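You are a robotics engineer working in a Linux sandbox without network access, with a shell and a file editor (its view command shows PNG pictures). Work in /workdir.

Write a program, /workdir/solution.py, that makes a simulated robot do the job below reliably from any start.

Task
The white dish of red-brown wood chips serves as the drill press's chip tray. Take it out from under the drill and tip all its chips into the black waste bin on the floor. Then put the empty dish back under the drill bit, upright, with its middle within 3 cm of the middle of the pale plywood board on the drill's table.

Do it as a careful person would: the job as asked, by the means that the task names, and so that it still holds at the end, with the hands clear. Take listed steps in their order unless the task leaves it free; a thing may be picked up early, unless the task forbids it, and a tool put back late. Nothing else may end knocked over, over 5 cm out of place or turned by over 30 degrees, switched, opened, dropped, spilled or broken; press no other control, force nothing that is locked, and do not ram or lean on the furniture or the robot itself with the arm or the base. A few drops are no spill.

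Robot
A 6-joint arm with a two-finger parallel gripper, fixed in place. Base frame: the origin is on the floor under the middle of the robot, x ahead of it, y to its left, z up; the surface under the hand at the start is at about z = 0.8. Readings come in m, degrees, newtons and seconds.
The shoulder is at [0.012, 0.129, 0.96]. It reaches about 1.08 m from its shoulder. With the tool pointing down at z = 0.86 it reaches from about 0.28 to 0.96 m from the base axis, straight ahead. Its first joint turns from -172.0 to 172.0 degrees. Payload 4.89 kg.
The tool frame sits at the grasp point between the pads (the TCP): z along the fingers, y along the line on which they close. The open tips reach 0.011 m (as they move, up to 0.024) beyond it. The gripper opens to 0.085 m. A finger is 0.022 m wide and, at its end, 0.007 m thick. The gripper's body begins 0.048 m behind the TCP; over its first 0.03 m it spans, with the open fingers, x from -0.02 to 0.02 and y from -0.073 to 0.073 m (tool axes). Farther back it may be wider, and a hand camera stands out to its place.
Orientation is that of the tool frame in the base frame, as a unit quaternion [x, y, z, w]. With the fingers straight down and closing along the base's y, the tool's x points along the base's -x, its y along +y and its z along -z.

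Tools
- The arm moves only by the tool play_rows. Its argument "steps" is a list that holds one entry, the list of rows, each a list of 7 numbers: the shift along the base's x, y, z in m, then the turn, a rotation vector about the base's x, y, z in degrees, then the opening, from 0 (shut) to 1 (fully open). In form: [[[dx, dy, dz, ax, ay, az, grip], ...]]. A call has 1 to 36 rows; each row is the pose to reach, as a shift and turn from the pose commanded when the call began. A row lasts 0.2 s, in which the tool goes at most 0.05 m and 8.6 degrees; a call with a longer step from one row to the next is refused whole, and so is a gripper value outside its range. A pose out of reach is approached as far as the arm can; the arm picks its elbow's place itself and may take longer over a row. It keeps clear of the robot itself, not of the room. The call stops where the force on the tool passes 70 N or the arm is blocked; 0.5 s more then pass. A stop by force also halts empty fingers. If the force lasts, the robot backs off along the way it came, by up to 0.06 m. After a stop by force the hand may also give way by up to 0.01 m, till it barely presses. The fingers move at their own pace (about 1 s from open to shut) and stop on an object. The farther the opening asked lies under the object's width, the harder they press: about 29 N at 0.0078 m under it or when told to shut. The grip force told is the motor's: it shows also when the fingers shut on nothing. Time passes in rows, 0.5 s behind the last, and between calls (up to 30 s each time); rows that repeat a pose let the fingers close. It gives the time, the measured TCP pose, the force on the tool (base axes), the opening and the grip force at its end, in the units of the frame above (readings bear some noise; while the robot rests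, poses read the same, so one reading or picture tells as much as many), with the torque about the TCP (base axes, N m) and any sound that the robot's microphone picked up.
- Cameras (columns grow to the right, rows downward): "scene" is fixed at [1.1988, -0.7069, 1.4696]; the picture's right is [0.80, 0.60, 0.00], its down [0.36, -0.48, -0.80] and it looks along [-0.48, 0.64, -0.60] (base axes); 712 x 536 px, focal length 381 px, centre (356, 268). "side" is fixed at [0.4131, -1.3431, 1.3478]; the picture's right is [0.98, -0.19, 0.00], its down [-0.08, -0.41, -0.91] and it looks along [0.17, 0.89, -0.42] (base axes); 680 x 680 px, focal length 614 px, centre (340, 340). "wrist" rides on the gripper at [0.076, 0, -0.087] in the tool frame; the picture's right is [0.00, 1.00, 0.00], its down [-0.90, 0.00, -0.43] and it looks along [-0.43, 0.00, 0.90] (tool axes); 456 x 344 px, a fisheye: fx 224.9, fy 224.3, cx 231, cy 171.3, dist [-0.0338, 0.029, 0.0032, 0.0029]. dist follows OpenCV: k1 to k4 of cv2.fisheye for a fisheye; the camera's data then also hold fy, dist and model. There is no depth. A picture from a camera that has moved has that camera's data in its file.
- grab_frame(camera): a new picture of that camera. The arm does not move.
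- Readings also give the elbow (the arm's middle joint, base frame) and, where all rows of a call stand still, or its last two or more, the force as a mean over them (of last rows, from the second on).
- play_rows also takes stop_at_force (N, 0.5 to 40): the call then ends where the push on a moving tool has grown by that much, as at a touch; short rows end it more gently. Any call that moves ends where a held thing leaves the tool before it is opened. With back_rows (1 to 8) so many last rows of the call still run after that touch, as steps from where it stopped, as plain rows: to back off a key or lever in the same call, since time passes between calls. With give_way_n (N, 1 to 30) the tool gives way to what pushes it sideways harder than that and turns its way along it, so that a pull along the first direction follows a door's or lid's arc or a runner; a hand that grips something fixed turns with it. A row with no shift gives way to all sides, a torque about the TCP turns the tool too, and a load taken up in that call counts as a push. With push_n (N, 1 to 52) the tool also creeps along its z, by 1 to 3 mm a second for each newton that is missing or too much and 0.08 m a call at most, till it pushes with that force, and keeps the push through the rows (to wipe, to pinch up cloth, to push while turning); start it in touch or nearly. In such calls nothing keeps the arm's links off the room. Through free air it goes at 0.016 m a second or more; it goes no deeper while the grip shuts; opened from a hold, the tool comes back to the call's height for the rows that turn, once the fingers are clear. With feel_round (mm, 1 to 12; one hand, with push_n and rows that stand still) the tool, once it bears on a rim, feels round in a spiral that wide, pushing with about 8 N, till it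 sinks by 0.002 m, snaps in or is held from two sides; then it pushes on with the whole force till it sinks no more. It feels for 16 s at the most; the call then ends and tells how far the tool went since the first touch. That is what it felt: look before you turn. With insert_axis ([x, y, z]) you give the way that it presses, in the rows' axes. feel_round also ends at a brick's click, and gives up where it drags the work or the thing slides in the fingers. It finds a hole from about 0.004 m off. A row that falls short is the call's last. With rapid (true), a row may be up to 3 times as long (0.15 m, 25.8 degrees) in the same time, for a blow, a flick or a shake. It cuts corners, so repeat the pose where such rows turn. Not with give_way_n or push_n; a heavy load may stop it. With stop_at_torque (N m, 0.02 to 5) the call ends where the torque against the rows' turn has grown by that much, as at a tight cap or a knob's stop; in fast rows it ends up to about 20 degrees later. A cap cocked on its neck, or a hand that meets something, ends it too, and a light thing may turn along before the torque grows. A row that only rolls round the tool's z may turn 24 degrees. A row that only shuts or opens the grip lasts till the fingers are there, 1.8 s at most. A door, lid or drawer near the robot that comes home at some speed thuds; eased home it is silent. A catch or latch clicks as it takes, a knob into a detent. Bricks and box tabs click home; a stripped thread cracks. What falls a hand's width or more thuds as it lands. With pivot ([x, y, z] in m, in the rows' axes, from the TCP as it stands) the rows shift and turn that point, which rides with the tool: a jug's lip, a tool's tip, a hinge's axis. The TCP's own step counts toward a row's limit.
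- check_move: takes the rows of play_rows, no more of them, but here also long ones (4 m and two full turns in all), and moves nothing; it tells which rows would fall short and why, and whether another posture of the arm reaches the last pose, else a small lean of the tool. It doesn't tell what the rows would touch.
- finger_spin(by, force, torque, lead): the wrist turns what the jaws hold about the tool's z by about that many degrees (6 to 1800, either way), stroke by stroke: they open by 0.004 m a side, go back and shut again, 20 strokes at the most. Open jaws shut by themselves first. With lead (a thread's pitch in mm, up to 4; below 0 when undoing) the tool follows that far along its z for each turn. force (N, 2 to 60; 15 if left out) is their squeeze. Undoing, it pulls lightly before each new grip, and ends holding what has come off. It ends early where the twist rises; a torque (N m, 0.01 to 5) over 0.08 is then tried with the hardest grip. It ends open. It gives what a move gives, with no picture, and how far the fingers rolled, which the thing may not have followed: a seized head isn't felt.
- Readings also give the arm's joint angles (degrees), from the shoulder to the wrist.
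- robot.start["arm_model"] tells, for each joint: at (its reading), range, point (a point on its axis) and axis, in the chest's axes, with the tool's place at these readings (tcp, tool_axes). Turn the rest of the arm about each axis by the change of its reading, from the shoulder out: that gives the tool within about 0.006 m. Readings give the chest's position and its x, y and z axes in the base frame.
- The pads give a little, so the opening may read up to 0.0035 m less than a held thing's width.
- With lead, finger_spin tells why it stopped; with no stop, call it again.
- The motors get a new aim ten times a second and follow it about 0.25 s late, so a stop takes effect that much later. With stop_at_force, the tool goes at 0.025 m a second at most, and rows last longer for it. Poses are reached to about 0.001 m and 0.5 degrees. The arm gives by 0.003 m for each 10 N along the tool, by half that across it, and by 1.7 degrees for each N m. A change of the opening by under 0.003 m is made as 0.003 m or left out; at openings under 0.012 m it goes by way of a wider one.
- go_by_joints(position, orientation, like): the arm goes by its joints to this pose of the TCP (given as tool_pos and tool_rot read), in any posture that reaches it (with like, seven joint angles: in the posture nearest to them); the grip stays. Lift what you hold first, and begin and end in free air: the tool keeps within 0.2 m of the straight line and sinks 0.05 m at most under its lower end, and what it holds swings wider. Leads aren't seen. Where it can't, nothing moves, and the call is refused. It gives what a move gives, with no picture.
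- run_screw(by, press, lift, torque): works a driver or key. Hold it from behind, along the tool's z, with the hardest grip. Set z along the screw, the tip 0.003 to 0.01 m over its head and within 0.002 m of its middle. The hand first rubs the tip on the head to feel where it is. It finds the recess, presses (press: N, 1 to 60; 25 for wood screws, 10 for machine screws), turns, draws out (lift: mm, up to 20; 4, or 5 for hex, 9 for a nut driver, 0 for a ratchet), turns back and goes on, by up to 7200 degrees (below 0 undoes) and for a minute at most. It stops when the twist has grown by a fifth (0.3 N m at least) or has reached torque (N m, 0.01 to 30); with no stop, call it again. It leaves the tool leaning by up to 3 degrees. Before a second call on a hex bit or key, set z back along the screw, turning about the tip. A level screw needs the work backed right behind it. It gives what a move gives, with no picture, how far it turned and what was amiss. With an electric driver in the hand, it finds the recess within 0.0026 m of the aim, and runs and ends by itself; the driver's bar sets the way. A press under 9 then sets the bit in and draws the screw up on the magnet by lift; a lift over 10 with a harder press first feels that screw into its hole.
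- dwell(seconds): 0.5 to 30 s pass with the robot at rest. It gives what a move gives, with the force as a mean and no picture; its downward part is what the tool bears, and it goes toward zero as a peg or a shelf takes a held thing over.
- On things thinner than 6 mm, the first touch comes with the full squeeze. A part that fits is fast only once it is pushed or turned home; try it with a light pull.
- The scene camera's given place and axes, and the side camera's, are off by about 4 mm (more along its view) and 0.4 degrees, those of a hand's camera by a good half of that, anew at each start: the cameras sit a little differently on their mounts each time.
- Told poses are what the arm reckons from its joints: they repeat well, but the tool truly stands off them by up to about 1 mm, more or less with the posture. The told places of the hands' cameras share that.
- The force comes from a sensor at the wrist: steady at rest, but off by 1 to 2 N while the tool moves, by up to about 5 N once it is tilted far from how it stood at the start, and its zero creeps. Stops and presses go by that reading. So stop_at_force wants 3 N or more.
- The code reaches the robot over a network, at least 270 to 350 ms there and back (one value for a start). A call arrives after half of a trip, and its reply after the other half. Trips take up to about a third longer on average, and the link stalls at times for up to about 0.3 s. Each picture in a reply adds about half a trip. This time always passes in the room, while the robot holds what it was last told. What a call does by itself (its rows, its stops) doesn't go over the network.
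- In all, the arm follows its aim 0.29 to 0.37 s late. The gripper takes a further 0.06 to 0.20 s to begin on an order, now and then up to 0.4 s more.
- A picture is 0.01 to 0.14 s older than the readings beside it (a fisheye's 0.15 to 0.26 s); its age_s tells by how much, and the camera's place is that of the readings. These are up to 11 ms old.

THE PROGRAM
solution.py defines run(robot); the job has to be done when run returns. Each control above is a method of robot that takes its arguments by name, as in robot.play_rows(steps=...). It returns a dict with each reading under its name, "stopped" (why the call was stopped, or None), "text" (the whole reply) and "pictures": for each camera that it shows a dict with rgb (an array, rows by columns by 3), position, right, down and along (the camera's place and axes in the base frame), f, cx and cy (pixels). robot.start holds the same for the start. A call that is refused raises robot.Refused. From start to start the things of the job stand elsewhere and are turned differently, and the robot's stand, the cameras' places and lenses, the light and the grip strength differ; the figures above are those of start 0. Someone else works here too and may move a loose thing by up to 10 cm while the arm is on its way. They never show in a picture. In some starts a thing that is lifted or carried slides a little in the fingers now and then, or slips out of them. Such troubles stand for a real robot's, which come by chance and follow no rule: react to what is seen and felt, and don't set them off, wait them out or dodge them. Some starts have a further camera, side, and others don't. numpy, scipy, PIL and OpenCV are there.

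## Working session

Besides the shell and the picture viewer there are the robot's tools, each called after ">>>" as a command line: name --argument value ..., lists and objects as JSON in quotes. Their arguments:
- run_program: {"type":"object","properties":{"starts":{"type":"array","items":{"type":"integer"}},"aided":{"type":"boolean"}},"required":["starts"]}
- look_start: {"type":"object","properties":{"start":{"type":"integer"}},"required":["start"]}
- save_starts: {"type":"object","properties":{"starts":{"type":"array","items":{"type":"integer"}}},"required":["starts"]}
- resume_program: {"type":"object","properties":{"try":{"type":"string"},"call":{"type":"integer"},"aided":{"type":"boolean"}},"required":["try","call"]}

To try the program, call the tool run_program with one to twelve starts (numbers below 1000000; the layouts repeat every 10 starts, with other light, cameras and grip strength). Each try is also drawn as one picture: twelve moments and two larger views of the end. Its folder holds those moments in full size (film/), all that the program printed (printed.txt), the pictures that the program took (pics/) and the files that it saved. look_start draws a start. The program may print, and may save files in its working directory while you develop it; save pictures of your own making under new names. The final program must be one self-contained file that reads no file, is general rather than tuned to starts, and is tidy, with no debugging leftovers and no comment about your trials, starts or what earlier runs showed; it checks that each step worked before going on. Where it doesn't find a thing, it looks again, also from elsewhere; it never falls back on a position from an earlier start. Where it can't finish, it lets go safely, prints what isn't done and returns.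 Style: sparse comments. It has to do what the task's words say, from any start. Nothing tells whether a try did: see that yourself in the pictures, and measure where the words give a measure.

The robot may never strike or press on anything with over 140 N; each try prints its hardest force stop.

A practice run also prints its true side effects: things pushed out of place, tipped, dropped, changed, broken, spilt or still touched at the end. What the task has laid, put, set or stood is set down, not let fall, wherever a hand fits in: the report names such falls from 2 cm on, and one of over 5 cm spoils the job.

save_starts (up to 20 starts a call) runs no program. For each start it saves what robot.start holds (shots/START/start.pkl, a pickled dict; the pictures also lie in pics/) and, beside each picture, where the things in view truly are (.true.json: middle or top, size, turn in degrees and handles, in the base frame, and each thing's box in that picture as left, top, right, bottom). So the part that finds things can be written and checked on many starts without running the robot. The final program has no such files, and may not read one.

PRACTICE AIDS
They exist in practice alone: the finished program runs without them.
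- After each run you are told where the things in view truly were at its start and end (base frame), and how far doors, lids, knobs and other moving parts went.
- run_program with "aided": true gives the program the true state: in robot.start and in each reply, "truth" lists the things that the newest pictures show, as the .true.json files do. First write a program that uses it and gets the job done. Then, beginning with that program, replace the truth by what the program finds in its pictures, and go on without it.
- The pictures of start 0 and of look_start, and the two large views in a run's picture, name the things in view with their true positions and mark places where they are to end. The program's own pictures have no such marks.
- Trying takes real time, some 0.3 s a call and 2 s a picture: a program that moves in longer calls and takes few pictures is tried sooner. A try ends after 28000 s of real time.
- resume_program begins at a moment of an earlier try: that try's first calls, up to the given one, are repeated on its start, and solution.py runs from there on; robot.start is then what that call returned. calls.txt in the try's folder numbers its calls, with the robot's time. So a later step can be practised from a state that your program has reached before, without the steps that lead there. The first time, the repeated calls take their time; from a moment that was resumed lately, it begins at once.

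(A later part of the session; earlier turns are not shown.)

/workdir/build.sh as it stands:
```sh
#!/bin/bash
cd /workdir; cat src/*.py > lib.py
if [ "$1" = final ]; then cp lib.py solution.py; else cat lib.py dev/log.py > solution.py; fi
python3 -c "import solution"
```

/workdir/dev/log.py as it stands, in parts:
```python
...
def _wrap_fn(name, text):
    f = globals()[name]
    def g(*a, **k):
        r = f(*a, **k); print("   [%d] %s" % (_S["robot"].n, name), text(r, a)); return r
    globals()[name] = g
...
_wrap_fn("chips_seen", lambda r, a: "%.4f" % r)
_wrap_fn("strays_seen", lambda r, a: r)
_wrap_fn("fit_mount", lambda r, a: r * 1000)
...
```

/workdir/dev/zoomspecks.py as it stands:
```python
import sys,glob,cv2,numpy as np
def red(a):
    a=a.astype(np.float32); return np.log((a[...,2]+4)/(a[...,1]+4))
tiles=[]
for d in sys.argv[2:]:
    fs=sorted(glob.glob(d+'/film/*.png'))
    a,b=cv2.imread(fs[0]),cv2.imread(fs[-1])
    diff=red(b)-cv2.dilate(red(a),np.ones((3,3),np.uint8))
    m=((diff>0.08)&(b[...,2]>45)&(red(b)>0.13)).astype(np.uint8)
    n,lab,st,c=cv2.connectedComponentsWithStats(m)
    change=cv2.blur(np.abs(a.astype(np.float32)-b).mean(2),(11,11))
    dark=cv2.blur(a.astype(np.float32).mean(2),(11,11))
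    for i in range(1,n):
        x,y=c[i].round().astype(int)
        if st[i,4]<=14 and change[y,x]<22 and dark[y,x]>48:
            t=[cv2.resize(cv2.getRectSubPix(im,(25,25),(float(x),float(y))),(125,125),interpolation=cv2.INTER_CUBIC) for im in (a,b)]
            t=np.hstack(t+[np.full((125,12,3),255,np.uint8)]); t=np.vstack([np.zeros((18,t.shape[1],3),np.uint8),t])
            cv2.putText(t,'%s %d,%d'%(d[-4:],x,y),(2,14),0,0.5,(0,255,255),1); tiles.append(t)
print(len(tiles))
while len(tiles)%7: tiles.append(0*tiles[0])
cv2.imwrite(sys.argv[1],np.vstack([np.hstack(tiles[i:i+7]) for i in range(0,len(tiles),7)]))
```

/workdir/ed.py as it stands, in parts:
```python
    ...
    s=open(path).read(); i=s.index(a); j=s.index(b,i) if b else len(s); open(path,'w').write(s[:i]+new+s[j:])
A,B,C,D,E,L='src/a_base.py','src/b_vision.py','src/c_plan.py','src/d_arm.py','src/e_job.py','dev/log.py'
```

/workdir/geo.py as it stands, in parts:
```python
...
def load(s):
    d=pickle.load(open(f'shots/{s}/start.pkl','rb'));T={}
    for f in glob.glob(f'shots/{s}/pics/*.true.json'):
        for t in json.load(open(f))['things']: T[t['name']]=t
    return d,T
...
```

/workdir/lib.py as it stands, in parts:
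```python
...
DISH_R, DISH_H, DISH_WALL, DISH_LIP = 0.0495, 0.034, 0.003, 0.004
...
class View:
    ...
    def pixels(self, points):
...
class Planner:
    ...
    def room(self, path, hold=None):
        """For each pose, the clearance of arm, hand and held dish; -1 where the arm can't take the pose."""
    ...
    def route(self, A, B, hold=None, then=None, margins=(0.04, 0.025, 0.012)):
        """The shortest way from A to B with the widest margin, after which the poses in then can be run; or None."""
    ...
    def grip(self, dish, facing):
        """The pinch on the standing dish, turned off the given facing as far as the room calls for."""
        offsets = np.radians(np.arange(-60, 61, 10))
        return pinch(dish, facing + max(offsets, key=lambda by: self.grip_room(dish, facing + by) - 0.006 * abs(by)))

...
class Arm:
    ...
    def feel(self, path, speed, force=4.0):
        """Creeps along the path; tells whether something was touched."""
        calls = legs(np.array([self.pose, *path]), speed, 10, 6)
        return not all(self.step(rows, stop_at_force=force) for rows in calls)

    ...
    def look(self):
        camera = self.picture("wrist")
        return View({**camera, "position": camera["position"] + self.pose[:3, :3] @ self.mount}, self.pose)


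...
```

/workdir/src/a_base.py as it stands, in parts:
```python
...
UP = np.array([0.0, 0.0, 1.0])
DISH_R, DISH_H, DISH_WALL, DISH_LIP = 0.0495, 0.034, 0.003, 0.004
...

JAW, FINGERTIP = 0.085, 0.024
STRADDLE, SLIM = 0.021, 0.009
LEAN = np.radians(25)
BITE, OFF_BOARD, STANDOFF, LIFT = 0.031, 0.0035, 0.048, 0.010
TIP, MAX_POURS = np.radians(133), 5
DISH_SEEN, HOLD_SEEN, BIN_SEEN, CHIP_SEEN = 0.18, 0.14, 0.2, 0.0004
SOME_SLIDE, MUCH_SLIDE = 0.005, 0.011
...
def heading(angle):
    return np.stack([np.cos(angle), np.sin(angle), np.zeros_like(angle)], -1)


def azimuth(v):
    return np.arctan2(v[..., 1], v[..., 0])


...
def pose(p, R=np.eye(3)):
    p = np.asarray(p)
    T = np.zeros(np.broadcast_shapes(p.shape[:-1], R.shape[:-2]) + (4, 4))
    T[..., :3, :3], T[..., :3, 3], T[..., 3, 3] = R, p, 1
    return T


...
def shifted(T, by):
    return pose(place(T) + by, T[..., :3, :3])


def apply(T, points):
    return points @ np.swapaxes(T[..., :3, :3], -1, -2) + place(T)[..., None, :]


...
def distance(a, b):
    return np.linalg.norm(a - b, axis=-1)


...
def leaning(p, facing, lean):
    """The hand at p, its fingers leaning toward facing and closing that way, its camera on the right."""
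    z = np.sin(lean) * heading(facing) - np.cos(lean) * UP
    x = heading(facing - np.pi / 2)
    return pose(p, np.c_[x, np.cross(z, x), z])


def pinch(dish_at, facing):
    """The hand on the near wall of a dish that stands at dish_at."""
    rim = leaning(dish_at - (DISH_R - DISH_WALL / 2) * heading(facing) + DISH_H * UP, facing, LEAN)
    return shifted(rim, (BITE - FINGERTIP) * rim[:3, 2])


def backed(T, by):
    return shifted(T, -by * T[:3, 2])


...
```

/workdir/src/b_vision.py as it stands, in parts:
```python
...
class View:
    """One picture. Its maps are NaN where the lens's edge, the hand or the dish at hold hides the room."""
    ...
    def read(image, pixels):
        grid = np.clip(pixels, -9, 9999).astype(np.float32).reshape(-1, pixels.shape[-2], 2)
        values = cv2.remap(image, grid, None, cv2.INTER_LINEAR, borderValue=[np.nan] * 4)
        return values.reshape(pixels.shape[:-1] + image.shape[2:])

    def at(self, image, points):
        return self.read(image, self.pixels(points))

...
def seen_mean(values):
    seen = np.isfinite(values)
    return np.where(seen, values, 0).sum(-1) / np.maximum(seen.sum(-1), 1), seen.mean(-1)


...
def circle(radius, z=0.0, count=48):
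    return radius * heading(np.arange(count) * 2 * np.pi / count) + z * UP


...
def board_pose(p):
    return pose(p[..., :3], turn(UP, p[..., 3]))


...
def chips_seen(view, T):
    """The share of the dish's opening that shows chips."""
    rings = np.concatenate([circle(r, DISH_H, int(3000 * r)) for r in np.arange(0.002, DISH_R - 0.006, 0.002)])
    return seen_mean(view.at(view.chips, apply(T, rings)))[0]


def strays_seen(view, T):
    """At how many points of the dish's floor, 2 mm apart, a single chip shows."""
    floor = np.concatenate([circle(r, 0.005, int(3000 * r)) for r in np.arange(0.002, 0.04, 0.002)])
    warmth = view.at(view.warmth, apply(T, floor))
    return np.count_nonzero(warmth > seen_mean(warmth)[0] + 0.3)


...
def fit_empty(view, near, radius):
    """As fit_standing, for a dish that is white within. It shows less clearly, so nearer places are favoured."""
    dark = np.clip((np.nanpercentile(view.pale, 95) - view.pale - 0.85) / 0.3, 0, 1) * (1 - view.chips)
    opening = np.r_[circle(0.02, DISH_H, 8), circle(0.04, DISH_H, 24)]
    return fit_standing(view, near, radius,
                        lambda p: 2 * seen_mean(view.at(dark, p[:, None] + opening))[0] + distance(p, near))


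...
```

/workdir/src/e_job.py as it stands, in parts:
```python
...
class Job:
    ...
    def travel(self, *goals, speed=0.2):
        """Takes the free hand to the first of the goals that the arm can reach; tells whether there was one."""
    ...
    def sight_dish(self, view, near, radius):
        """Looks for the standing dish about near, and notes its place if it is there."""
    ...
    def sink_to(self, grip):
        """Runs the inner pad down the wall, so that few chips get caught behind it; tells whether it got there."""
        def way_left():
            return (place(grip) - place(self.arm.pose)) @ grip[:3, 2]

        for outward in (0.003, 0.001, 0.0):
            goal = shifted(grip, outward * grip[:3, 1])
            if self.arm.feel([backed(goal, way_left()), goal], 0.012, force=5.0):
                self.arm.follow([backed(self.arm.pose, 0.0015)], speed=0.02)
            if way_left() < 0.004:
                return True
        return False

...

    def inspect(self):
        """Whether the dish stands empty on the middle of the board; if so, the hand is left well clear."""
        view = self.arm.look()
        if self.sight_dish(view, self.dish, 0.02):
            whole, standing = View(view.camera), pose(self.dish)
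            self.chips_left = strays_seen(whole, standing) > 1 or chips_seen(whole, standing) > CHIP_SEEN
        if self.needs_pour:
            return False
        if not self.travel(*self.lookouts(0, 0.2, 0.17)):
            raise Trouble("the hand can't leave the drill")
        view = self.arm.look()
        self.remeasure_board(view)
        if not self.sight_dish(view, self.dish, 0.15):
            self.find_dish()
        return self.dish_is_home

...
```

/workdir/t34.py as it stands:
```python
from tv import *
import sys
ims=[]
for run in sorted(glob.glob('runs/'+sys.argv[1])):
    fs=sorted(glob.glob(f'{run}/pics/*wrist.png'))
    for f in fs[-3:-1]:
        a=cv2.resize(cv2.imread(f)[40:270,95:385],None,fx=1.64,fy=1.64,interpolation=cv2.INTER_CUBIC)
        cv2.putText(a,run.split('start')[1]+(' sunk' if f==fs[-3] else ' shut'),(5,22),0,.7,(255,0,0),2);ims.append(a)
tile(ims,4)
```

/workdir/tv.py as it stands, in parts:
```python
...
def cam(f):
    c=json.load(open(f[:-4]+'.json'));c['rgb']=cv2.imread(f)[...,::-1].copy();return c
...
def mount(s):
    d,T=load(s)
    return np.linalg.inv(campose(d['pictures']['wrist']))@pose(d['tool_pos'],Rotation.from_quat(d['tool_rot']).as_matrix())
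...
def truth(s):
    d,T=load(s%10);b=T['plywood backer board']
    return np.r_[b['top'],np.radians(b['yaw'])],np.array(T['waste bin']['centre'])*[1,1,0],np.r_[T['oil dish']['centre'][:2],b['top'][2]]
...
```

>>> run_program --starts '[5532,5538,5539,5535,4428,4422,4426,4427]' --aided true

```text
start 5532: the program ran to its end; ended at 39 s after 20 calls; force stops 0; side effects: none; picture: runs/041_start5532/film.png
truly, at the start (base frame, m): oil dish middle [0.768, 0.447, 0.999], turned 52.0 degrees; waste bin middle [0.81, -0.182, 0.175], turned -146.0 degrees; plywood backer board top [0.726, 0.513, 0.982], turned -45.0 degrees; drill press switch middle [0.679, 0.476, 1.332], turned to -25.0 degrees (shut -25.0, open 25.0)
truly, at the end (base frame, m): oil dish middle [0.768, 0.446, 0.999], turned 51.0 degrees; waste bin middle [0.81, -0.182, 0.175], turned -146.0 degrees; plywood backer board top [0.726, 0.513, 0.982], turned -45.0 degrees; plywood board middle [0.726, 0.512, 0.978], turned -45.0 degrees; grip mat middle [0.743, 0.509, 0.972], its own corners [[0.503, 0.56, 0.972], [0.787, 0.277, 0.972], [0.943, 0.415, 0.972], [0.714, 0.771, 0.972]], 100% lying open; drill press table middle [0.743, 0.522, 0.954], slid to 0.0 (shut 0.0, open 0.04); drill chuck middle [0.742, 0.53, 1.181], turned to 0.0 degrees (shut 0.0, open 360.0); drill quill middle [0.742, 0.53, 1.289], slid to 0.0 (shut 0.0, open 0.06); quill lock lever middle [0.681, 0.576, 1.28], turned to 70.0 degrees (shut 0.0, open 70.0); drill press switch middle [0.679, 0.476, 1.332], turned to -25.0 degrees (shut -25.0, open 25.0); feed handle middle [0.853, 0.491, 1.327], turned to 0.0 degrees (shut 0.0, open 170.0); support roller middle [0.999, 0.243, 0.962], turned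 to -0.0 degrees (shut 0.0, open 360.0); table crank middle [0.974, 0.588, 0.898], turned to 0.0 degrees (shut 0.0, open 1800.0)
truly, parts that move: drill press switch turns from -25 (shut) to 25 (open) degrees: -25 at the start, -25 to -25 on the way, -25 at the end; quill lock lever turns from 0 (shut) to 70 (open) degrees: 70 at the start, 70 to 70 on the way, 70 at the end; drill quill slides from 0 (shut) to 60 (open) mm: 0 at the start, 0 to 0 on the way, 0 at the end; drill chuck turns from 0 (shut) to 360 (open) degrees: 0 at the start, 0 to 0 on the way, 0 at the end; feed handle turns from 0 (shut) to 170 (open) degrees: 0 at the start, 0 to 0 on the way, 0 at the end; drill press table slides from 0 (shut) to 40 (open) mm: 0 at the start, 0 to 0 on the way, 0 at the end; support roller turns from 0 (shut) to 360 (open) degrees: -0 at the start, -0 to -0 on the way, -0 at the end; table crank turns from 0 (shut) to 1800 (open) degrees: 0 at the start, 0 to 0 on the way, 0 at the end
FIRST True 0.0083 0.006 [-0.2, -0.1, 0.8] [-0.2, -0.4, 0.9]

start 5538: the program ran to its end; ended at 37 s after 20 calls; force stops 0; side effects: none; picture: runs/041_start5538/film.png
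truly, at the start (base frame, m): oil dish middle [0.473, 0.692, 0.999], turned -81.0 degrees; waste bin middle [0.834, -0.124, 0.175], turned -118.0 degrees; plywood backer board top [0.478, 0.69, 0.982], turned -45.0 degrees
truly, at the end (base frame, m): oil dish middle [0.472, 0.689, 0.999], turned -83.0 degrees; waste bin middle [0.834, -0.124, 0.175], turned -118.0 degrees; plywood backer board top [0.478, 0.69, 0.982], turned -45.0 degrees; plywood board middle [0.479, 0.689, 0.978], turned -45.0 degrees; grip mat middle [0.495, 0.686, 0.972], its own corners [[0.256, 0.737, 0.972], [0.539, 0.454, 0.972], [0.695, 0.592, 0.972], [0.466, 0.948, 0.972]], 100% lying open; drill press table middle [0.495, 0.699, 0.954], slid to 0.0 (shut 0.0, open 0.04); drill chuck middle [0.495, 0.707, 1.181], turned to 0.0 degrees (shut 0.0, open 360.0); quill lock lever middle [0.433, 0.753, 1.28], turned to 70.0 degrees (shut 0.0, open 70.0); drill quill middle [0.495, 0.707, 1.289], slid to 0.0 (shut 0.0, open 0.06); drill press switch middle [0.431, 0.653, 1.332], turned to -25.0 degrees (shut -25.0, open 25.0); feed handle middle [0.605, 0.668, 1.327], turned to 0.0 degrees (shut 0.0, open 170.0); table crank middle [0.726, 0.765, 0.898], turned to 0.0 degrees (shut 0.0, open 1800.0); support roller middle [0.752, 0.42, 0.962], turned to -0.0 degrees (shut 0.0, open 360.0); long hex key middle [0.291, 1.018, 0.814], turned 33.0 degrees
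truly, parts that move: drill press switch turns from -25 (shut) to 25 (open) degrees: -25 at the start, -25 to -25 on the way, -25 at the end; drill chuck turns from 0 (shut) to 360 (open) degrees: 0 at the start, 0 to 0 on the way, 0 at the end; drill quill slides from 0 (shut) to 60 (open) mm: 0 at the start, 0 to 0 on the way, 0 at the end; quill lock lever turns from 0 (shut) to 70 (open) degrees: 70 at the start, 70 to 70 on the way, 70 at the end; feed handle turns from 0 (shut) to 170 (open) degrees: 0 at the start, 0 to 0 on the way, 0 at the end; drill press table slides from 0 (shut) to 40 (open) mm: 0 at the start, 0 to 0 on the way, 0 at the end; table crank turns from 0 (shut) to 1800 (open) degrees: 0 at the start, 0 to 0 on the way, 0 at the end; support roller turns from 0 (shut) to 360 (open) degrees: -0 at the start, -0 to -0 on the way, -0 at the end
FIRST True 0.0084 0.0065 [0.5, -1.1, 0.9] [0.6, -0.4, 1.3]

start 5539: the program ran to its end; ended at 37 s after 20 calls; force stops 0; side effects: none; picture: runs/041_start5539/film.png
truly, at the start (base frame, m): oil dish middle [0.745, 0.486, 0.999], turned -30.0 degrees; waste bin middle [0.868, -0.471, 0.175], turned -89.0 degrees; plywood backer board top [0.761, 0.478, 0.982], turned -45.0 degrees; drill press switch middle [0.714, 0.441, 1.332], turned to -25.0 degrees (shut -25.0, open 25.0); quill lock lever middle [0.716, 0.54, 1.28], turned to 70.0 degrees (shut 0.0, open 70.0)
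truly, at the end (base frame, m): oil dish middle [0.743, 0.483, 0.999], turned -31.0 degrees; waste bin middle [0.868, -0.471, 0.175], turned -89.0 degrees; plywood backer board top [0.761, 0.478, 0.982], turned -45.0 degrees; plywood board middle [0.762, 0.477, 0.978], turned -45.0 degrees; grip mat middle [0.778, 0.473, 0.972], its own corners [[0.539, 0.525, 0.972], [0.822, 0.241, 0.972], [0.978, 0.38, 0.972], [0.75, 0.735, 0.972]], 100% lying open; drill press table middle [0.779, 0.487, 0.954], slid to 0.0 (shut 0.0, open 0.04); drill chuck middle [0.778, 0.495, 1.181], turned to 0.0 degrees (shut 0.0, open 360.0); quill lock lever middle [0.716, 0.54, 1.28], turned to 70.0 degrees (shut 0.0, open 70.0); drill quill middle [0.778, 0.495, 1.289], slid to 0.0 (shut 0.0, open 0.06); drill press switch middle [0.714, 0.441, 1.332], turned to -25.0 degrees (shut -25.0, open 25.0); feed handle middle [0.888, 0.455, 1.327], turned to 0.0 degrees (shut 0.0, open 170.0); table crank middle [1.009, 0.553, 0.898], turned to 0.0 degrees (shut 0.0, open 1800.0); long hex key middle [0.574, 0.806, 0.814], turned 33.0 degrees; support roller middle [1.035, 0.208, 0.962], turned to -0.0 degrees (shut 0.0, open 360.0)
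truly, parts that move: drill press switch turns from -25 (shut) to 25 (open) degrees: -25 at the start, -25 to -25 on the way, -25 at the end; quill lock lever turns from 0 (shut) to 70 (open) degrees: 70 at the start, 70 to 70 on the way, 70 at the end; drill quill slides from 0 (shut) to 60 (open) mm: 0 at the start, 0 to 0 on the way, 0 at the end; drill chuck turns from 0 (shut) to 360 (open) degrees: 0 at the start, 0 to 0 on the way, 0 at the end; feed handle turns from 0 (shut) to 170 (open) degrees: 0 at the start, 0 to 0 on the way, 0 at the end; drill press table slides from 0 (shut) to 40 (open) mm: 0 at the start, 0 to 0 on the way, 0 at the end; table crank turns from 0 (shut) to 1800 (open) degrees: 0 at the start, 0 to 0 on the way, 0 at the end; support roller turns from 0 (shut) to 360 (open) degrees: -0 at the start, -0 to -0 on the way, -0 at the end
FIRST True 0.0084 0.0065 [-0.3, 0.1, 0.4] [0.0, 0.4, 1.0]

start 5535: the program ran to its end; ended at 39 s after 20 calls; force stops 0; side effects: none; picture: runs/041_start5535/film.png
truly, at the start (base frame, m): oil dish middle [0.644, 0.639, 0.999], turned 64.0 degrees; waste bin middle [0.762, -0.106, 0.175], turned -102.0 degrees; plywood backer board top [0.69, 0.549, 0.982], turned -45.0 degrees; drill press switch middle [0.643, 0.512, 1.332], turned to -25.0 degrees (shut -25.0, open 25.0)
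truly, at the end (base frame, m): oil dish middle [0.644, 0.636, 0.999], turned 62.0 degrees; waste bin middle [0.762, -0.106, 0.175], turned -102.0 degrees; plywood backer board top [0.69, 0.548, 0.982], turned -45.0 degrees; plywood board middle [0.691, 0.547, 0.978], turned -45.0 degrees; grip mat middle [0.707, 0.544, 0.972], its own corners [[0.468, 0.595, 0.972], [0.752, 0.312, 0.972], [0.908, 0.45, 0.972], [0.679, 0.806, 0.972]], 100% lying open; drill press table middle [0.708, 0.557, 0.954], slid to 0.0 (shut 0.0, open 0.04); drill chuck middle [0.707, 0.566, 1.181], turned to 0.0 degrees (shut 0.0, open 360.0); quill lock lever middle [0.646, 0.611, 1.28], turned to 70.0 degrees (shut 0.0, open 70.0); drill quill middle [0.707, 0.566, 1.289], slid to 0.0 (shut 0.0, open 0.06); drill press switch middle [0.643, 0.512, 1.332], turned to -25.0 degrees (shut -25.0, open 25.0); long hex key middle [0.503, 0.877, 0.814], turned 33.0 degrees; feed handle middle [0.817, 0.526, 1.327], turned to 0.0 degrees (shut 0.0, open 170.0); table crank middle [0.938, 0.624, 0.898], turned to 0.0 degrees (shut 0.0, open 1800.0); drill press cord middle [0.839, 0.919, 0.933]
truly, parts that move: drill press switch turns from -25 (shut) to 25 (open) degrees: -25 at the start, -25 to -25 on the way, -25 at the end; quill lock lever turns from 0 (shut) to 70 (open) degrees: 70 at the start, 70 to 70 on the way, 70 at the end; drill quill slides from 0 (shut) to 60 (open) mm: 0 at the start, 0 to 0 on the way, 0 at the end; drill chuck turns from 0 (shut) to 360 (open) degrees: 0 at the start, 0 to 0 on the way, 0 at the end; feed handle turns from 0 (shut) to 170 (open) degrees: 0 at the start, 0 to 0 on the way, 0 at the end; drill press table slides from 0 (shut) to 40 (open) mm: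 0 at the start, 0 to 0 on the way, 0 at the end; table crank turns from 0 (shut) to 1800 (open) degrees: 0 at the start, 0 to 0 on the way, 0 at the end
FIRST True 0.0084 0.0056 [-0.2, -0.5, 0.9] [-0.6, -0.7, 1.1]

start 4428: the program ran to its end; ended at 36 s after 20 calls; force stops 0; side effects: none; picture: runs/041_start4428/film.png
truly, at the start (base frame, m): oil dish middle [0.473, 0.692, 0.999], turned -81.0 degrees; waste bin middle [0.834, -0.124, 0.175], turned -118.0 degrees; plywood backer board top [0.478, 0.69, 0.982], turned -45.0 degrees
truly, at the end (base frame, m): oil dish middle [0.471, 0.69, 0.999], turned -80.0 degrees; waste bin middle [0.834, -0.124, 0.175], turned -118.0 degrees; plywood backer board top [0.478, 0.69, 0.982], turned -45.0 degrees; plywood board middle [0.479, 0.689, 0.978], turned -45.0 degrees; grip mat middle [0.495, 0.686, 0.972], its own corners [[0.256, 0.737, 0.972], [0.539, 0.453, 0.972], [0.695, 0.592, 0.972], [0.467, 0.948, 0.972]], 100% lying open; drill press table middle [0.496, 0.699, 0.954], slid to 0.0 (shut 0.0, open 0.04); drill chuck middle [0.495, 0.707, 1.181], turned to 0.0 degrees (shut 0.0, open 360.0); quill lock lever middle [0.434, 0.753, 1.28], turned to 70.0 degrees (shut 0.0, open 70.0); drill quill middle [0.495, 0.707, 1.289], slid to 0.0 (shut 0.0, open 0.06); drill press switch middle [0.431, 0.653, 1.332], turned to -25.0 degrees (shut -25.0, open 25.0); feed handle middle [0.605, 0.667, 1.327], turned to 0.0 degrees (shut 0.0, open 170.0); table crank middle [0.726, 0.765, 0.898], turned to 0.0 degrees (shut 0.0, open 1800.0); support roller middle [0.752, 0.42, 0.962], turned to -0.0 degrees (shut 0.0, open 360.0); long hex key middle [0.291, 1.018, 0.814], turned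 33.0 degrees
truly, parts that move: drill press switch turns from -25 (shut) to 25 (open) degrees: -25 at the start, -25 to -25 on the way, -25 at the end; drill chuck turns from 0 (shut) to 360 (open) degrees: 0 at the start, 0 to 0 on the way, 0 at the end; quill lock lever turns from 0 (shut) to 70 (open) degrees: 70 at the start, 70 to 70 on the way, 70 at the end; drill quill slides from 0 (shut) to 60 (open) mm: 0 at the start, 0 to 0 on the way, 0 at the end; feed handle turns from 0 (shut) to 170 (open) degrees: 0 at the start, 0 to 0 on the way, 0 at the end; drill press table slides from 0 (shut) to 40 (open) mm: 0 at the start, 0 to 0 on the way, 0 at the end; table crank turns from 0 (shut) to 1800 (open) degrees: 0 at the start, 0 to 0 on the way, 0 at the end; support roller turns from 0 (shut) to 360 (open) degrees: -0 at the start, -0 to -0 on the way, -0 at the end
FIRST True 0.0084 0.006 [-1.6, -1.9, 1.7] [-1.3, -1.8, 2.2]

start 4422: the program ran to its end; ended at 38 s after 20 calls; force stops 0; side effects: none; picture: runs/041_start4422/film.png
truly, at the start (base frame, m): oil dish middle [0.768, 0.447, 0.999], turned 52.0 degrees; waste bin middle [0.81, -0.181, 0.175], turned -146.0 degrees; plywood backer board top [0.726, 0.514, 0.982], turned -45.0 degrees
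truly, at the end (base frame, m): oil dish middle [0.767, 0.443, 0.999], turned 50.0 degrees; waste bin middle [0.81, -0.181, 0.175], turned -146.0 degrees; plywood backer board top [0.726, 0.514, 0.982], turned -45.0 degrees; plywood board middle [0.726, 0.513, 0.978], turned -45.0 degrees; grip mat middle [0.742, 0.509, 0.972], its own corners [[0.503, 0.56, 0.972], [0.787, 0.277, 0.972], [0.943, 0.415, 0.972], [0.714, 0.771, 0.972]], 100% lying open; drill press table middle [0.743, 0.522, 0.954], slid to 0.0 (shut 0.0, open 0.04); drill chuck middle [0.742, 0.531, 1.181], turned to 0.0 degrees (shut 0.0, open 360.0); drill quill middle [0.742, 0.531, 1.289], slid to 0.0 (shut 0.0, open 0.06); quill lock lever middle [0.681, 0.576, 1.28], turned to 70.0 degrees (shut 0.0, open 70.0); drill press switch middle [0.678, 0.477, 1.332], turned to -25.0 degrees (shut -25.0, open 25.0); feed handle middle [0.853, 0.491, 1.327], turned to 0.0 degrees (shut 0.0, open 170.0); support roller middle [0.999, 0.243, 0.962], turned to -0.0 degrees (shut 0.0, open 360.0); table crank middle [0.974, 0.589, 0.898], turned to 0.0 degrees (shut 0.0, open 1800.0)
truly, parts that move: drill press switch turns from -25 (shut) to 25 (open) degrees: -25 at the start, -25 to -25 on the way, -25 at the end; quill lock lever turns from 0 (shut) to 70 (open) degrees: 70 at the start, 70 to 70 on the way, 70 at the end; drill quill slides from 0 (shut) to 60 (open) mm: 0 at the start, 0 to 0 on the way, 0 at the end; drill chuck turns from 0 (shut) to 360 (open) degrees: 0 at the start, 0 to 0 on the way, 0 at the end; feed handle turns from 0 (shut) to 170 (open) degrees: 0 at the start, 0 to 0 on the way, 0 at the end; drill press table slides from 0 (shut) to 40 (open) mm: 0 at the start, 0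 to 0 on the way, 0 at the end; support roller turns from 0 (shut) to 360 (open) degrees: -0 at the start, -0 to -0 on the way, -0 at the end; table crank turns from 0 (shut) to 1800 (open) degrees: 0 at the start, 0 to 0 on the way, 0 at the end
FIRST True 0.0083 0.0061 [-1.0, -0.3, -0.1] [-0.8, 0.1, -0.3]

start 4426: the program ran to its end; ended at 36 s after 20 calls; force stops 0; side effects: none; picture: runs/041_start4426/film.png
truly, at the start (base frame, m): oil dish middle [0.702, 0.474, 0.999], turned -84.0 degrees; waste bin middle [0.61, -0.323, 0.175], turned -5.0 degrees; plywood backer board top [0.655, 0.513, 0.982], turned -45.0 degrees; drill press switch middle [0.608, 0.476, 1.332], turned to -25.0 degrees (shut -25.0, open 25.0); quill lock lever middle [0.61, 0.576, 1.28], turned to 70.0 degrees (shut 0.0, open 70.0); drill chuck middle [0.672, 0.53, 1.181], turned to 0.0 degrees (shut 0.0, open 360.0); drill quill middle [0.672, 0.53, 1.289], slid to 0.0 (shut 0.0, open 0.06)
truly, at the end (base frame, m): oil dish middle [0.7, 0.474, 0.999], turned -83.0 degrees; waste bin middle [0.61, -0.323, 0.175], turned -5.0 degrees; plywood backer board top [0.654, 0.513, 0.982], turned -45.0 degrees; plywood board middle [0.655, 0.512, 0.978], turned -45.0 degrees; grip mat middle [0.672, 0.509, 0.972], its own corners [[0.433, 0.56, 0.972], [0.716, 0.277, 0.972], [0.872, 0.415, 0.972], [0.643, 0.771, 0.972]], 100% lying open; drill press table middle [0.673, 0.522, 0.954], slid to 0.0 (shut 0.0, open 0.04); drill chuck middle [0.672, 0.53, 1.181], turned to 0.0 degrees (shut 0.0, open 360.0); drill quill middle [0.672, 0.53, 1.289], slid to 0.0 (shut 0.0, open 0.06); quill lock lever middle [0.61, 0.576, 1.28], turned to 70.0 degrees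 (shut 0.0, open 70.0); drill press switch middle [0.608, 0.476, 1.332], turned to -25.0 degrees (shut -25.0, open 25.0); feed handle middle [0.782, 0.491, 1.327], turned to 0.0 degrees (shut 0.0, open 170.0); table crank middle [0.903, 0.588, 0.898], turned to 0.0 degrees (shut 0.0, open 1800.0); support roller middle [0.929, 0.243, 0.962], turned to -0.0 degrees (shut 0.0, open 360.0)
truly, parts that move: drill press switch turns from -25 (shut) to 25 (open) degrees: -25 at the start, -25 to -25 on the way, -25 at the end; quill lock lever turns from 0 (shut) to 70 (open) degrees: 70 at the start, 70 to 70 on the way, 70 at the end; drill chuck turns from 0 (shut) to 360 (open) degrees: 0 at the start, 0 to 0 on the way, 0 at the end; drill quill slides from 0 (shut) to 60 (open) mm: 0 at the start, 0 to 0 on the way, 0 at the end; drill press table slides from 0 (shut) to 40 (open) mm: 0 at the start, 0 to 0 on the way, 0 at the end; feed handle turns from 0 (shut) to 170 (open) degrees: 0 at the start, 0 to 0 on the way, 0 at the end; support roller turns from 0 (shut) to 360 (open) degrees: -0 at the start, -0 to -0 on the way, -0 at the end; table crank turns from 0 (shut) to 1800 (open) degrees: 0 at the start, 0 to 0 on the way, 0 at the end
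FIRST True 0.0084 0.0064 [0.6, -1.1, -1.0] [0.8, -0.6, 1.3]

start 4427: the program ran to its end; ended at 39 s after 20 calls; force stops 0; side effects: none; picture: runs/041_start4427/film.png
truly, at the start (base frame, m): oil dish middle [0.654, 0.568, 0.999], turned -135.0 degrees; waste bin middle [0.665, -0.124, 0.175], turned 160.0 degrees; plywood backer board top [0.69, 0.478, 0.982], turned -45.0 degrees; drill press switch middle [0.643, 0.441, 1.332], turned to -25.0 degrees (shut -25.0, open 25.0)
truly, at the end (base frame, m): oil dish middle [0.653, 0.565, 0.999], turned -137.0 degrees; waste bin middle [0.665, -0.124, 0.175], turned 160.0 degrees; plywood backer board top [0.69, 0.478, 0.982], turned -45.0 degrees; plywood board middle [0.691, 0.477, 0.978], turned -45.0 degrees; grip mat middle [0.707, 0.473, 0.972], its own corners [[0.468, 0.525, 0.972], [0.752, 0.241, 0.972], [0.908, 0.38, 0.972], [0.679, 0.735, 0.972]], 100% lying open; drill press table middle [0.708, 0.487, 0.954], slid to 0.0 (shut 0.0, open 0.04); drill chuck middle [0.707, 0.495, 1.181], turned to 0.0 degrees (shut 0.0, open 360.0); quill lock lever middle [0.646, 0.54, 1.28], turned to 70.0 degrees (shut 0.0, open 70.0); drill quill middle [0.707, 0.495, 1.289], slid to 0.0 (shut 0.0, open 0.06); drill press switch middle [0.643, 0.441, 1.332], turned to -25.0 degrees (shut -25.0, open 25.0); long hex key middle [0.503, 0.806, 0.814], turned 33.0 degrees; feed handle middle [0.817, 0.455, 1.327], turned to 0.0 degrees (shut 0.0, open 170.0); table crank middle [0.938, 0.553, 0.898], turned to 0.0 degrees (shut 0.0, open 1800.0); drill press cord middle [0.839, 0.848, 0.933]
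truly, parts that move: drill press switch turns from -25 (shut) to 25 (open) degrees: -25 at the start, -25 to -25 on the way, -25 at the end; quill lock lever turns from 0 (shut) to 70 (open) degrees: 70 at the start, 70 to 70 on the way, 70 at the end; drill chuck turns from 0 (shut) to 360 (open) degrees: 0 at the start, 0 to 0 on the way, 0 at the end; drill quill slides from 0 (shut) to 60 (open) mm: 0 at the start, 0 to 0 on the way, 0 at the end; feed handle turns from 0 (shut) to 170 (open) degrees: 0 at the start, 0 to 0 on the way, 0 at the end; drill press table slides from 0 (shut) to 40 (open) mm: 0 at the start, 0 to 0 on the way, 0 at the end; table crank turns from 0 (shut) to 1800 (open) degrees: 0 at the start, 0 to 0 on the way, 0 at the end
FIRST True 0.0084 0.0064 [0.4, 0.8, 1.4] [0.6, 0.9, 1.1]
```

```bash
cd /workdir && ./build.sh final && cmp solution.py solution_v4.py && python3 t34.py '041_*' && python3 dev/zoomspecks.py pics/zs3.png runs/041_start*
```

```text
27
```

View /workdir/pics/z.png

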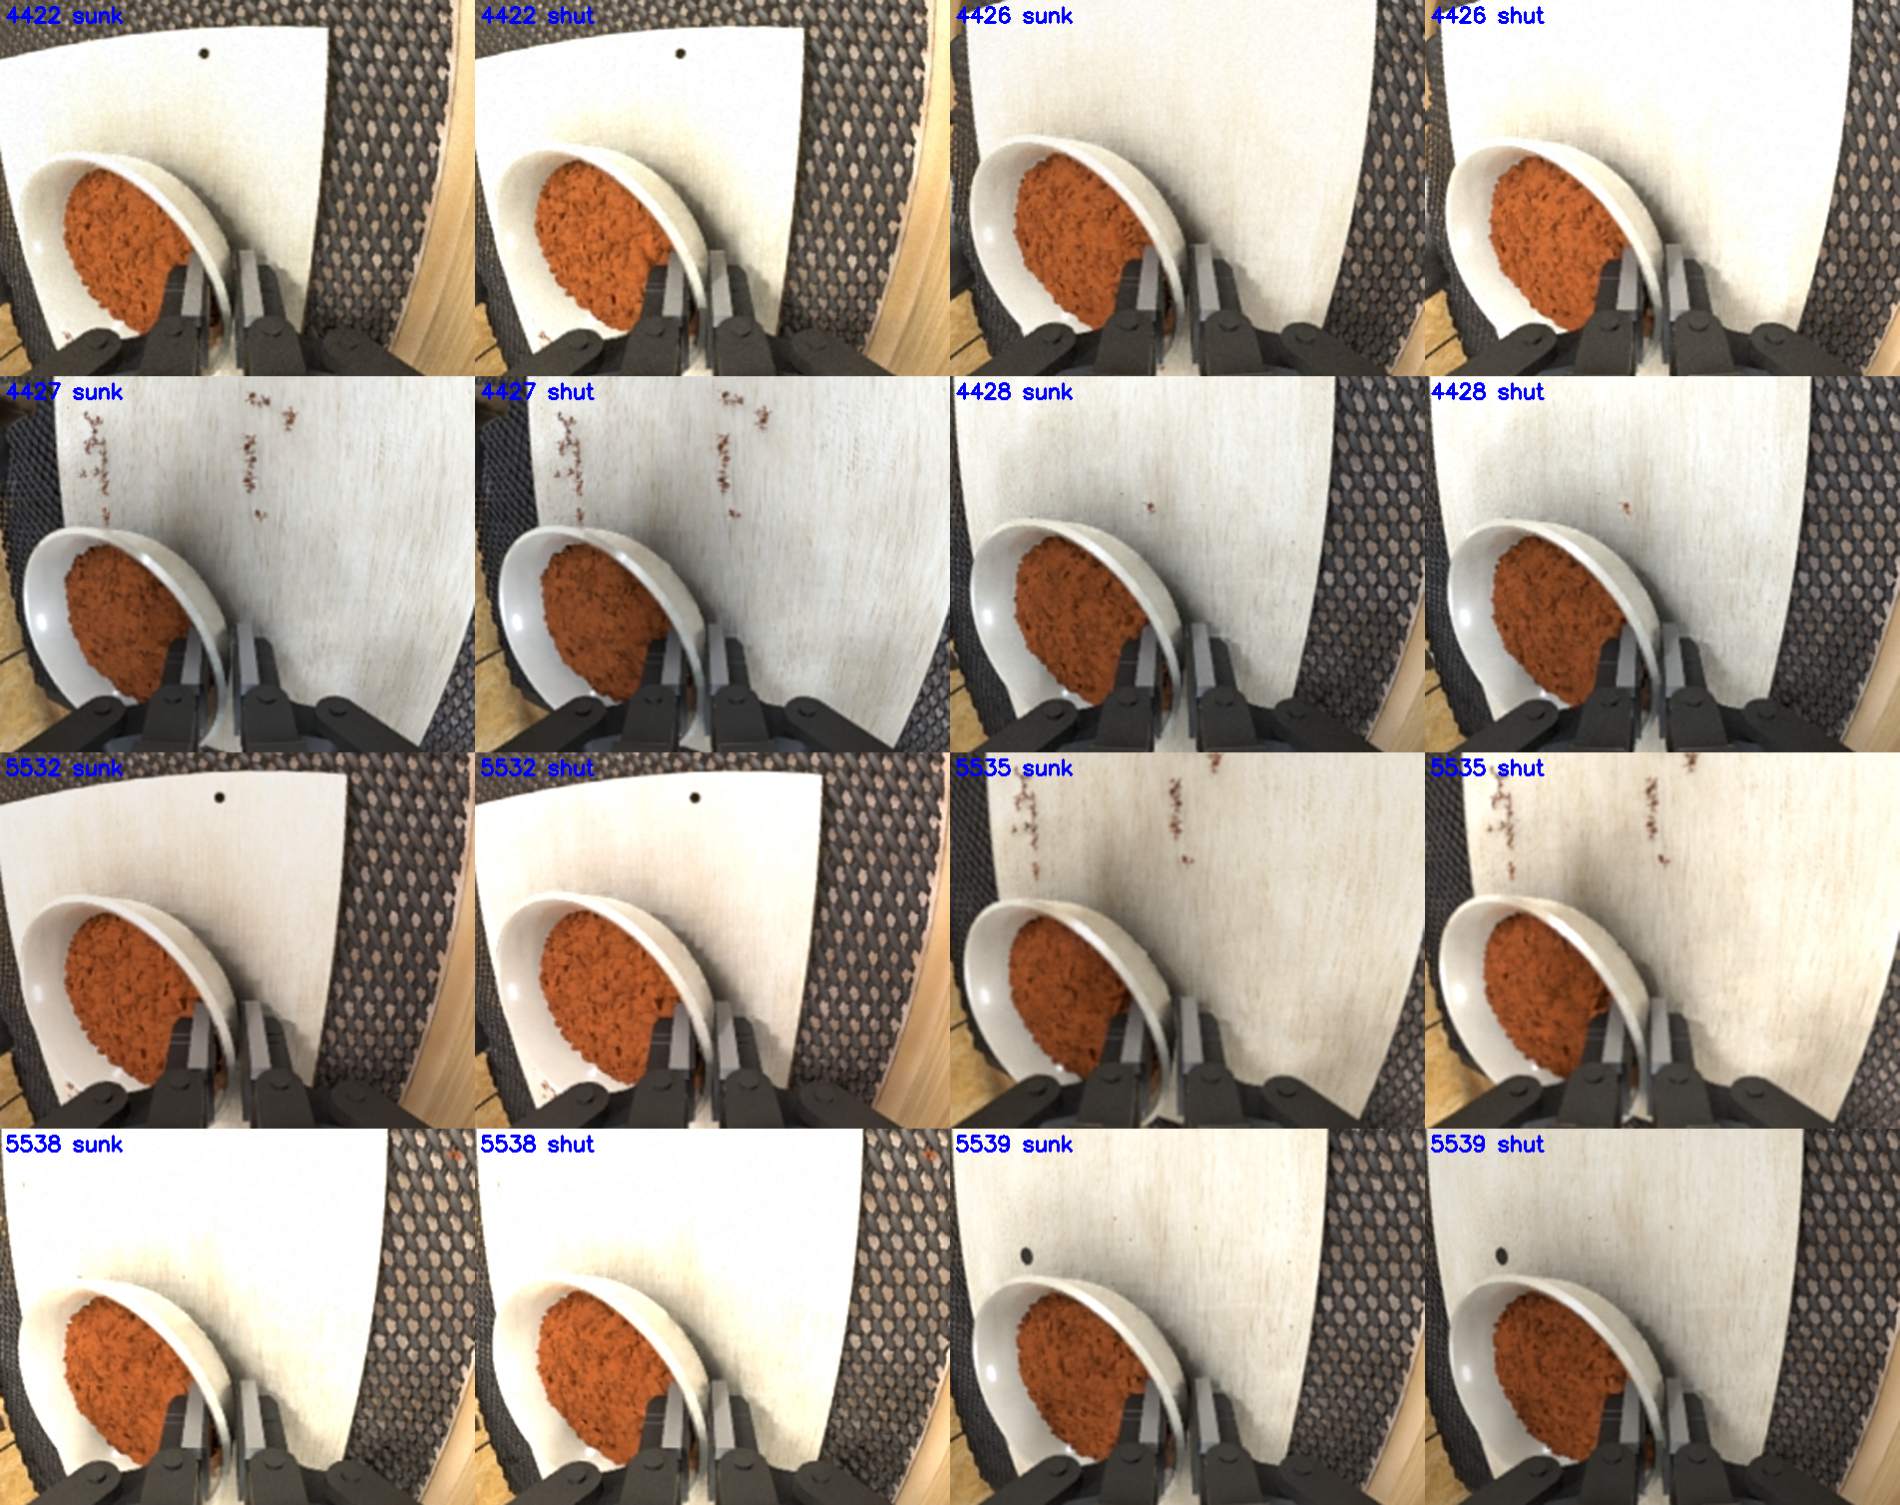

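```bash
cd /workdir && cp -r src src_v4 && python3 - <<'E'
import re
def sub(f,a,b):
    s=open(f).read(); assert s.count(a)==1,(f,a); open(f,'w').write(s.replace(a,b))
sub('src/b_vision.py','''    """At how many points of the dish's floor, 2 mm apart, a single chip shows."""
    floor = np.concatenate([circle(r, 0.005, int(3000 * r)) for r in np.arange(0.002, 0.04, 0.002)])
    warmth = view.at(view.warmth, apply(T, floor))
    return np.count_nonzero(warmth > seen_mean(warmth)[0] + 0.3)
''','''    """The points of the dish's floor where a single chip shows: a small spot, redder than what is about it."""
    rgb = cv2.GaussianBlur(np.asarray(view.camera["rgb"], np.float32), (0, 0), 0.8)
    redness = np.log((2 * rgb[..., 0] + 8) / (rgb[..., 1] + rgb[..., 2] + 8))
    spots = cv2.morphologyEx(redness, cv2.MORPH_TOPHAT, np.ones((11, 11), np.uint8))
    floor = apply(T, np.concatenate([circle(r, 0.005, int(9000 * r)) for r in np.arange(0.0005, 0.041, 0.0007)]))
    return floor[view.at(spots, floor) > STRAY_SEEN]
''')
sub('src/a_base.py','DISH_SEEN, HOLD_SEEN, BIN_SEEN, CHIP_SEEN = 0.18, 0.14, 0.2, 0.0004','DISH_SEEN, HOLD_SEEN, BIN_SEEN, CHIP_SEEN, STRAY_SEEN = 0.18, 0.14, 0.2, 0.0004, 0.1')
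sub('src/e_job.py','''    def inspect(self):
        """Whether the dish stands empty on the middle of the board; if so, the hand is left well clear."""
        view = self.arm.look()
        if self.sight_dish(view, self.dish, 0.02):
            whole, standing = View(view.camera), pose(self.dish)
            self.chips_left = strays_seen(whole, standing) > 1 or chips_seen(whole, standing) > CHIP_SEEN
        if self.needs_pour:
''','''    def check_empty(self):
        """Looks into the standing dish from above, since a slanted view misses the floor behind the near wall."""
        hand = leaning(np.zeros(3), self.inward, np.radians(35))
        eye = self.dish + 0.15 * UP - 0.055 * heading(self.inward) + 0.02 * hand[:3, 0]
        overlooks = [shifted(hand, eye - back * heading(self.inward) - hand[:3, :3] @ CAMERA) for back in (0, 0.015)]
        self.travel(*[T for T in overlooks if self.plan.room(T[None])[0] > 0.015], speed=0.08)
        view, standing = View(self.arm.look().camera), pose(self.dish)
        strays = strays_seen(view, standing)
        self.chips_left = len(strays) > 0 or chips_seen(view, standing) > CHIP_SEEN
        if len(strays):
            self.facing = max(self.inward + np.radians([-40, 0, 40]),
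                              key=lambda f: distance(strays, self.dish - DISH_R * heading(f)).min())

    def inspect(self):
        """Whether the dish stands empty on the middle of the board; if so, the hand is left well clear."""
        self.sight_dish(self.arm.look(), self.dish, 0.02)
        self.check_empty()
        if self.needs_pour:
''')
sub('src/a_base.py','JAW, FINGERTIP = 0.085, 0.024\n','JAW, FINGERTIP, CAMERA = 0.085, 0.024, np.array([0.076, 0, -0.087])\n')
sub('src/e_job.py','''        for outward in (0.003, 0.001, 0.0):
            goal = shifted(grip, outward * grip[:3, 1])
            if self.arm.feel([backed(goal, way_left()), goal], 0.012, force=5.0):
''','''        for pad_off_wall in (0.002, 0.004, 0.005):
            goal = shifted(grip, max(self.arm.last["width"] / 2 - pad_off_wall, 0) * grip[:3, 1])
            if self.arm.feel([backed(goal, way_left()), goal], 0.008, force=5.0):
''')
sub('dev/log.py','_wrap_fn("strays_seen", lambda r, a: r)','_wrap_fn("strays_seen", lambda r, a: "%d %s" % (len(r), a[1][:3, 3].round(4).tolist()))')
E
./build.sh && cat > t33.py <<'E'
from tv import *
for s in range(10):
    d,T=load(s); b,_,_=truth(s); P=Planner(d); P.board=board_pose(b); inward=azimuth(P.board[:3,1]); row=[]
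    for off in ([0,0],[0.01,0.01],[-0.01,0.01],[0,0.017],[0,-0.01]):
        dish=apply(P.board,np.array([[*off,0]]))[0]
        hand=leaning(np.zeros(3),inward,np.radians(35)); eye=dish+0.15*UP-0.055*heading(inward)+0.02*hand[:3,0]
        T=shifted(hand,eye-hand[:3,:3]@CAMERA); ready=backed(pinch(dish,inward),STANDOFF)
        ways=[P.route(ready,T)]+[P.route(T,backed(P.grip(dish,inward+np.radians(a)),STANDOFF)) for a in (-40,0,40)]
        low=min(apply(w,np.array([[x,y,0.023] for x in(-.011,.011) for y in (-.018,.018)]))[...,2].min() for w in ways if w is not None)-dish[2]
        row.append('%.3f %s room %.3f low %.3f'%(P.room(T[None])[0],''.join('x' if w is None else 'o' for w in ways),P.room(ways[0]).min(),low))
    if s in(0,1,8,9) or any('x' in r for r in row): print(s,row)
E
python3 t33.py
cat > t30.py <<'E'
from tv import *
import sys
for run in sorted(sum((glob.glob(f'runs/{a}') for a in sys.argv[1:]),[])):
    s=int(run.split('start')[1]); b,_,_=truth(s)
    v=View(cam(sorted(glob.glob(f'{run}/pics/*wrist.png'))[-2])); sc,at=fit_empty(v,b[:3],0.025)
    rgb = cv2.GaussianBlur(np.asarray(v.camera["rgb"], np.float32), (0, 0), 0.8)
    spots = cv2.morphologyEx(np.log((2 * rgb[..., 0] + 8) / (rgb[..., 1] + rgb[..., 2] + 8)), cv2.MORPH_TOPHAT, np.ones((11, 11), np.uint8))
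    fl=at+np.concatenate([circle(r, 0.005, int(9000 * r)) for r in np.arange(0.0005, 0.032, 0.0007)])
    print(s,'%.3f'%np.nanmax(v.at(spots,fl)),end=' | ')
E
python3 t30.py '040_*' '038_*' '036_*'
```

```text
0 ['0.012 oooo room 0.012 low 0.043', '0.001 oooo room 0.001 low 0.043', '0.014 oooo room 0.014 low 0.043', '0.003 oooo room 0.003 low 0.043', '0.016 oooo room 0.016 low 0.043']
1 ['0.012 oooo room 0.012 low 0.043', '0.001 oooo room 0.001 low 0.043', '0.014 oooo room 0.014 low 0.043', '0.003 oooo room 0.003 low 0.043', '0.016 oooo room 0.016 low 0.043']
8 ['0.012 oooo room 0.012 low 0.043', '0.001 oooo room -0.001 low 0.043', '0.014 oooo room 0.014 low 0.043', '0.003 oooo room 0.003 low 0.043', '0.016 oooo room 0.016 low 0.043']
9 ['0.012 oooo room 0.012 low 0.043', '0.001 oooo room 0.001 low 0.043', '0.014 oooo room 0.014 low 0.043', '0.003 oooo room 0.003 low 0.043', '0.016 oooo room 0.016 low 0.043']
310 0.017 | 311 0.017 | 312 0.662 | 313 0.017 | 314 0.025 | 315 0.025 | 316 0.024 | 317 0.031 | 318 0.019 | 319 0.036 | 4420 0.066 | 4421 0.027 | 4422 0.028 | 4423 0.069 | 4424 0.020 | 4425 0.028 | 4426 0.027 | 4427 0.026 | 4428 0.020 | 4429 0.032 | 5530 0.020 | 5531 0.179 | 5532 0.023 | 5533 0.033 | 5534 0.079 | 5535 0.036 | 5536 0.030 | 5537 0.041 | 5538 0.079 | 5539 0.027 | 
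```

```bash
cd /workdir && cat > t35.py <<'E'
from tv import *
import itertools
d,T=load(0); b,_,_=truth(0); P=Planner(d); P.board=board_pose(b); inward=azimuth(P.board[:3,1]); M=np.linalg.inv(mount(0)); c0=d['pictures']['wrist']
res=[]
for back,up,side,lean in itertools.product((0.055,0.06,0.065,0.07),(0.14,0.15,0.16),(0,0.005,0.01),(30,35,40,45)):
    rooms=[]
    for off in ([0,0],[0.01,0.01],[-0.01,0.01],[0,0.017],[0,-0.01]):
        dish=apply(P.board,np.array([[*off,0]]))[0]
        hand=leaning(np.zeros(3),inward,np.radians(lean)); eye=dish+up*UP-back*heading(inward)+side*hand[:3,0]
        T=shifted(hand,eye-hand[:3,:3]@CAMERA); rooms.append(P.room(T[None])[0])
    C=T@M; v=View({**c0,'position':C[:3,3],'right':C[:3,0],'down':C[:3,1],'along':C[:3,2]})
    top=v.pixels(dish+circle(0.041,0.005))[:,1].min()
    r=DISH_R-DISH_LIP; seen=r+(r-np.hypot(back,side))*(DISH_H-0.005)/(up-DISH_H)
    res.append((round(min(rooms),3),round(rooms[0],3),back,up,side,lean,round(top),round(seen,4)))
for r in sorted([r for r in res if r[6]>12],reverse=True)[:10]: print(r)
E
python3 t35.py
```

```text
(np.float64(0.025), np.float64(0.037), 0.07, 0.14, 0, 35, 16, np.float64(0.0388))
(np.float64(0.024), np.float64(0.037), 0.07, 0.16, 0, 45, 25, np.float64(0.0399))
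(np.float64(0.024), np.float64(0.037), 0.07, 0.15, 0, 45, 22, np.float64(0.0394))
(np.float64(0.024), np.float64(0.037), 0.07, 0.14, 0, 45, 18, np.float64(0.0388))
(np.float64(0.024), np.float64(0.037), 0.07, 0.14, 0, 40, 17, np.float64(0.0388))
(np.float64(0.024), np.float64(0.035), 0.065, 0.14, 0, 35, 16, np.float64(0.0402))
(np.float64(0.023), np.float64(0.036), 0.07, 0.16, 0, 40, 23, np.float64(0.0399))
(np.float64(0.023), np.float64(0.036), 0.07, 0.16, 0, 35, 22, np.float64(0.0399))
(np.float64(0.023), np.float64(0.036), 0.07, 0.15, 0, 40, 20, np.float64(0.0394))
(np.float64(0.023), np.float64(0.036), 0.07, 0.15, 0, 35, 19, np.float64(0.0394))
```

```bash
cd /workdir && python3 - <<'E'
def sub(f,a,b):
    s=open(f).read(); assert s.count(a)==1,(f,a); open(f,'w').write(s.replace(a,b))
sub('src/e_job.py','''        eye = self.dish + 0.15 * UP - 0.055 * heading(self.inward) + 0.02 * hand[:3, 0]
        overlooks = [shifted(hand, eye - back * heading(self.inward) - hand[:3, :3] @ CAMERA) for back in (0, 0.015)]
''','''        overhead = shifted(hand, self.dish + 0.15 * UP - hand[:3, :3] @ CAMERA)
        overlooks = [shifted(overhead, -back * heading(self.inward)) for back in (0.065, 0.08, 0.095)]
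''')
E
./build.sh
```

```text
(no output)
```

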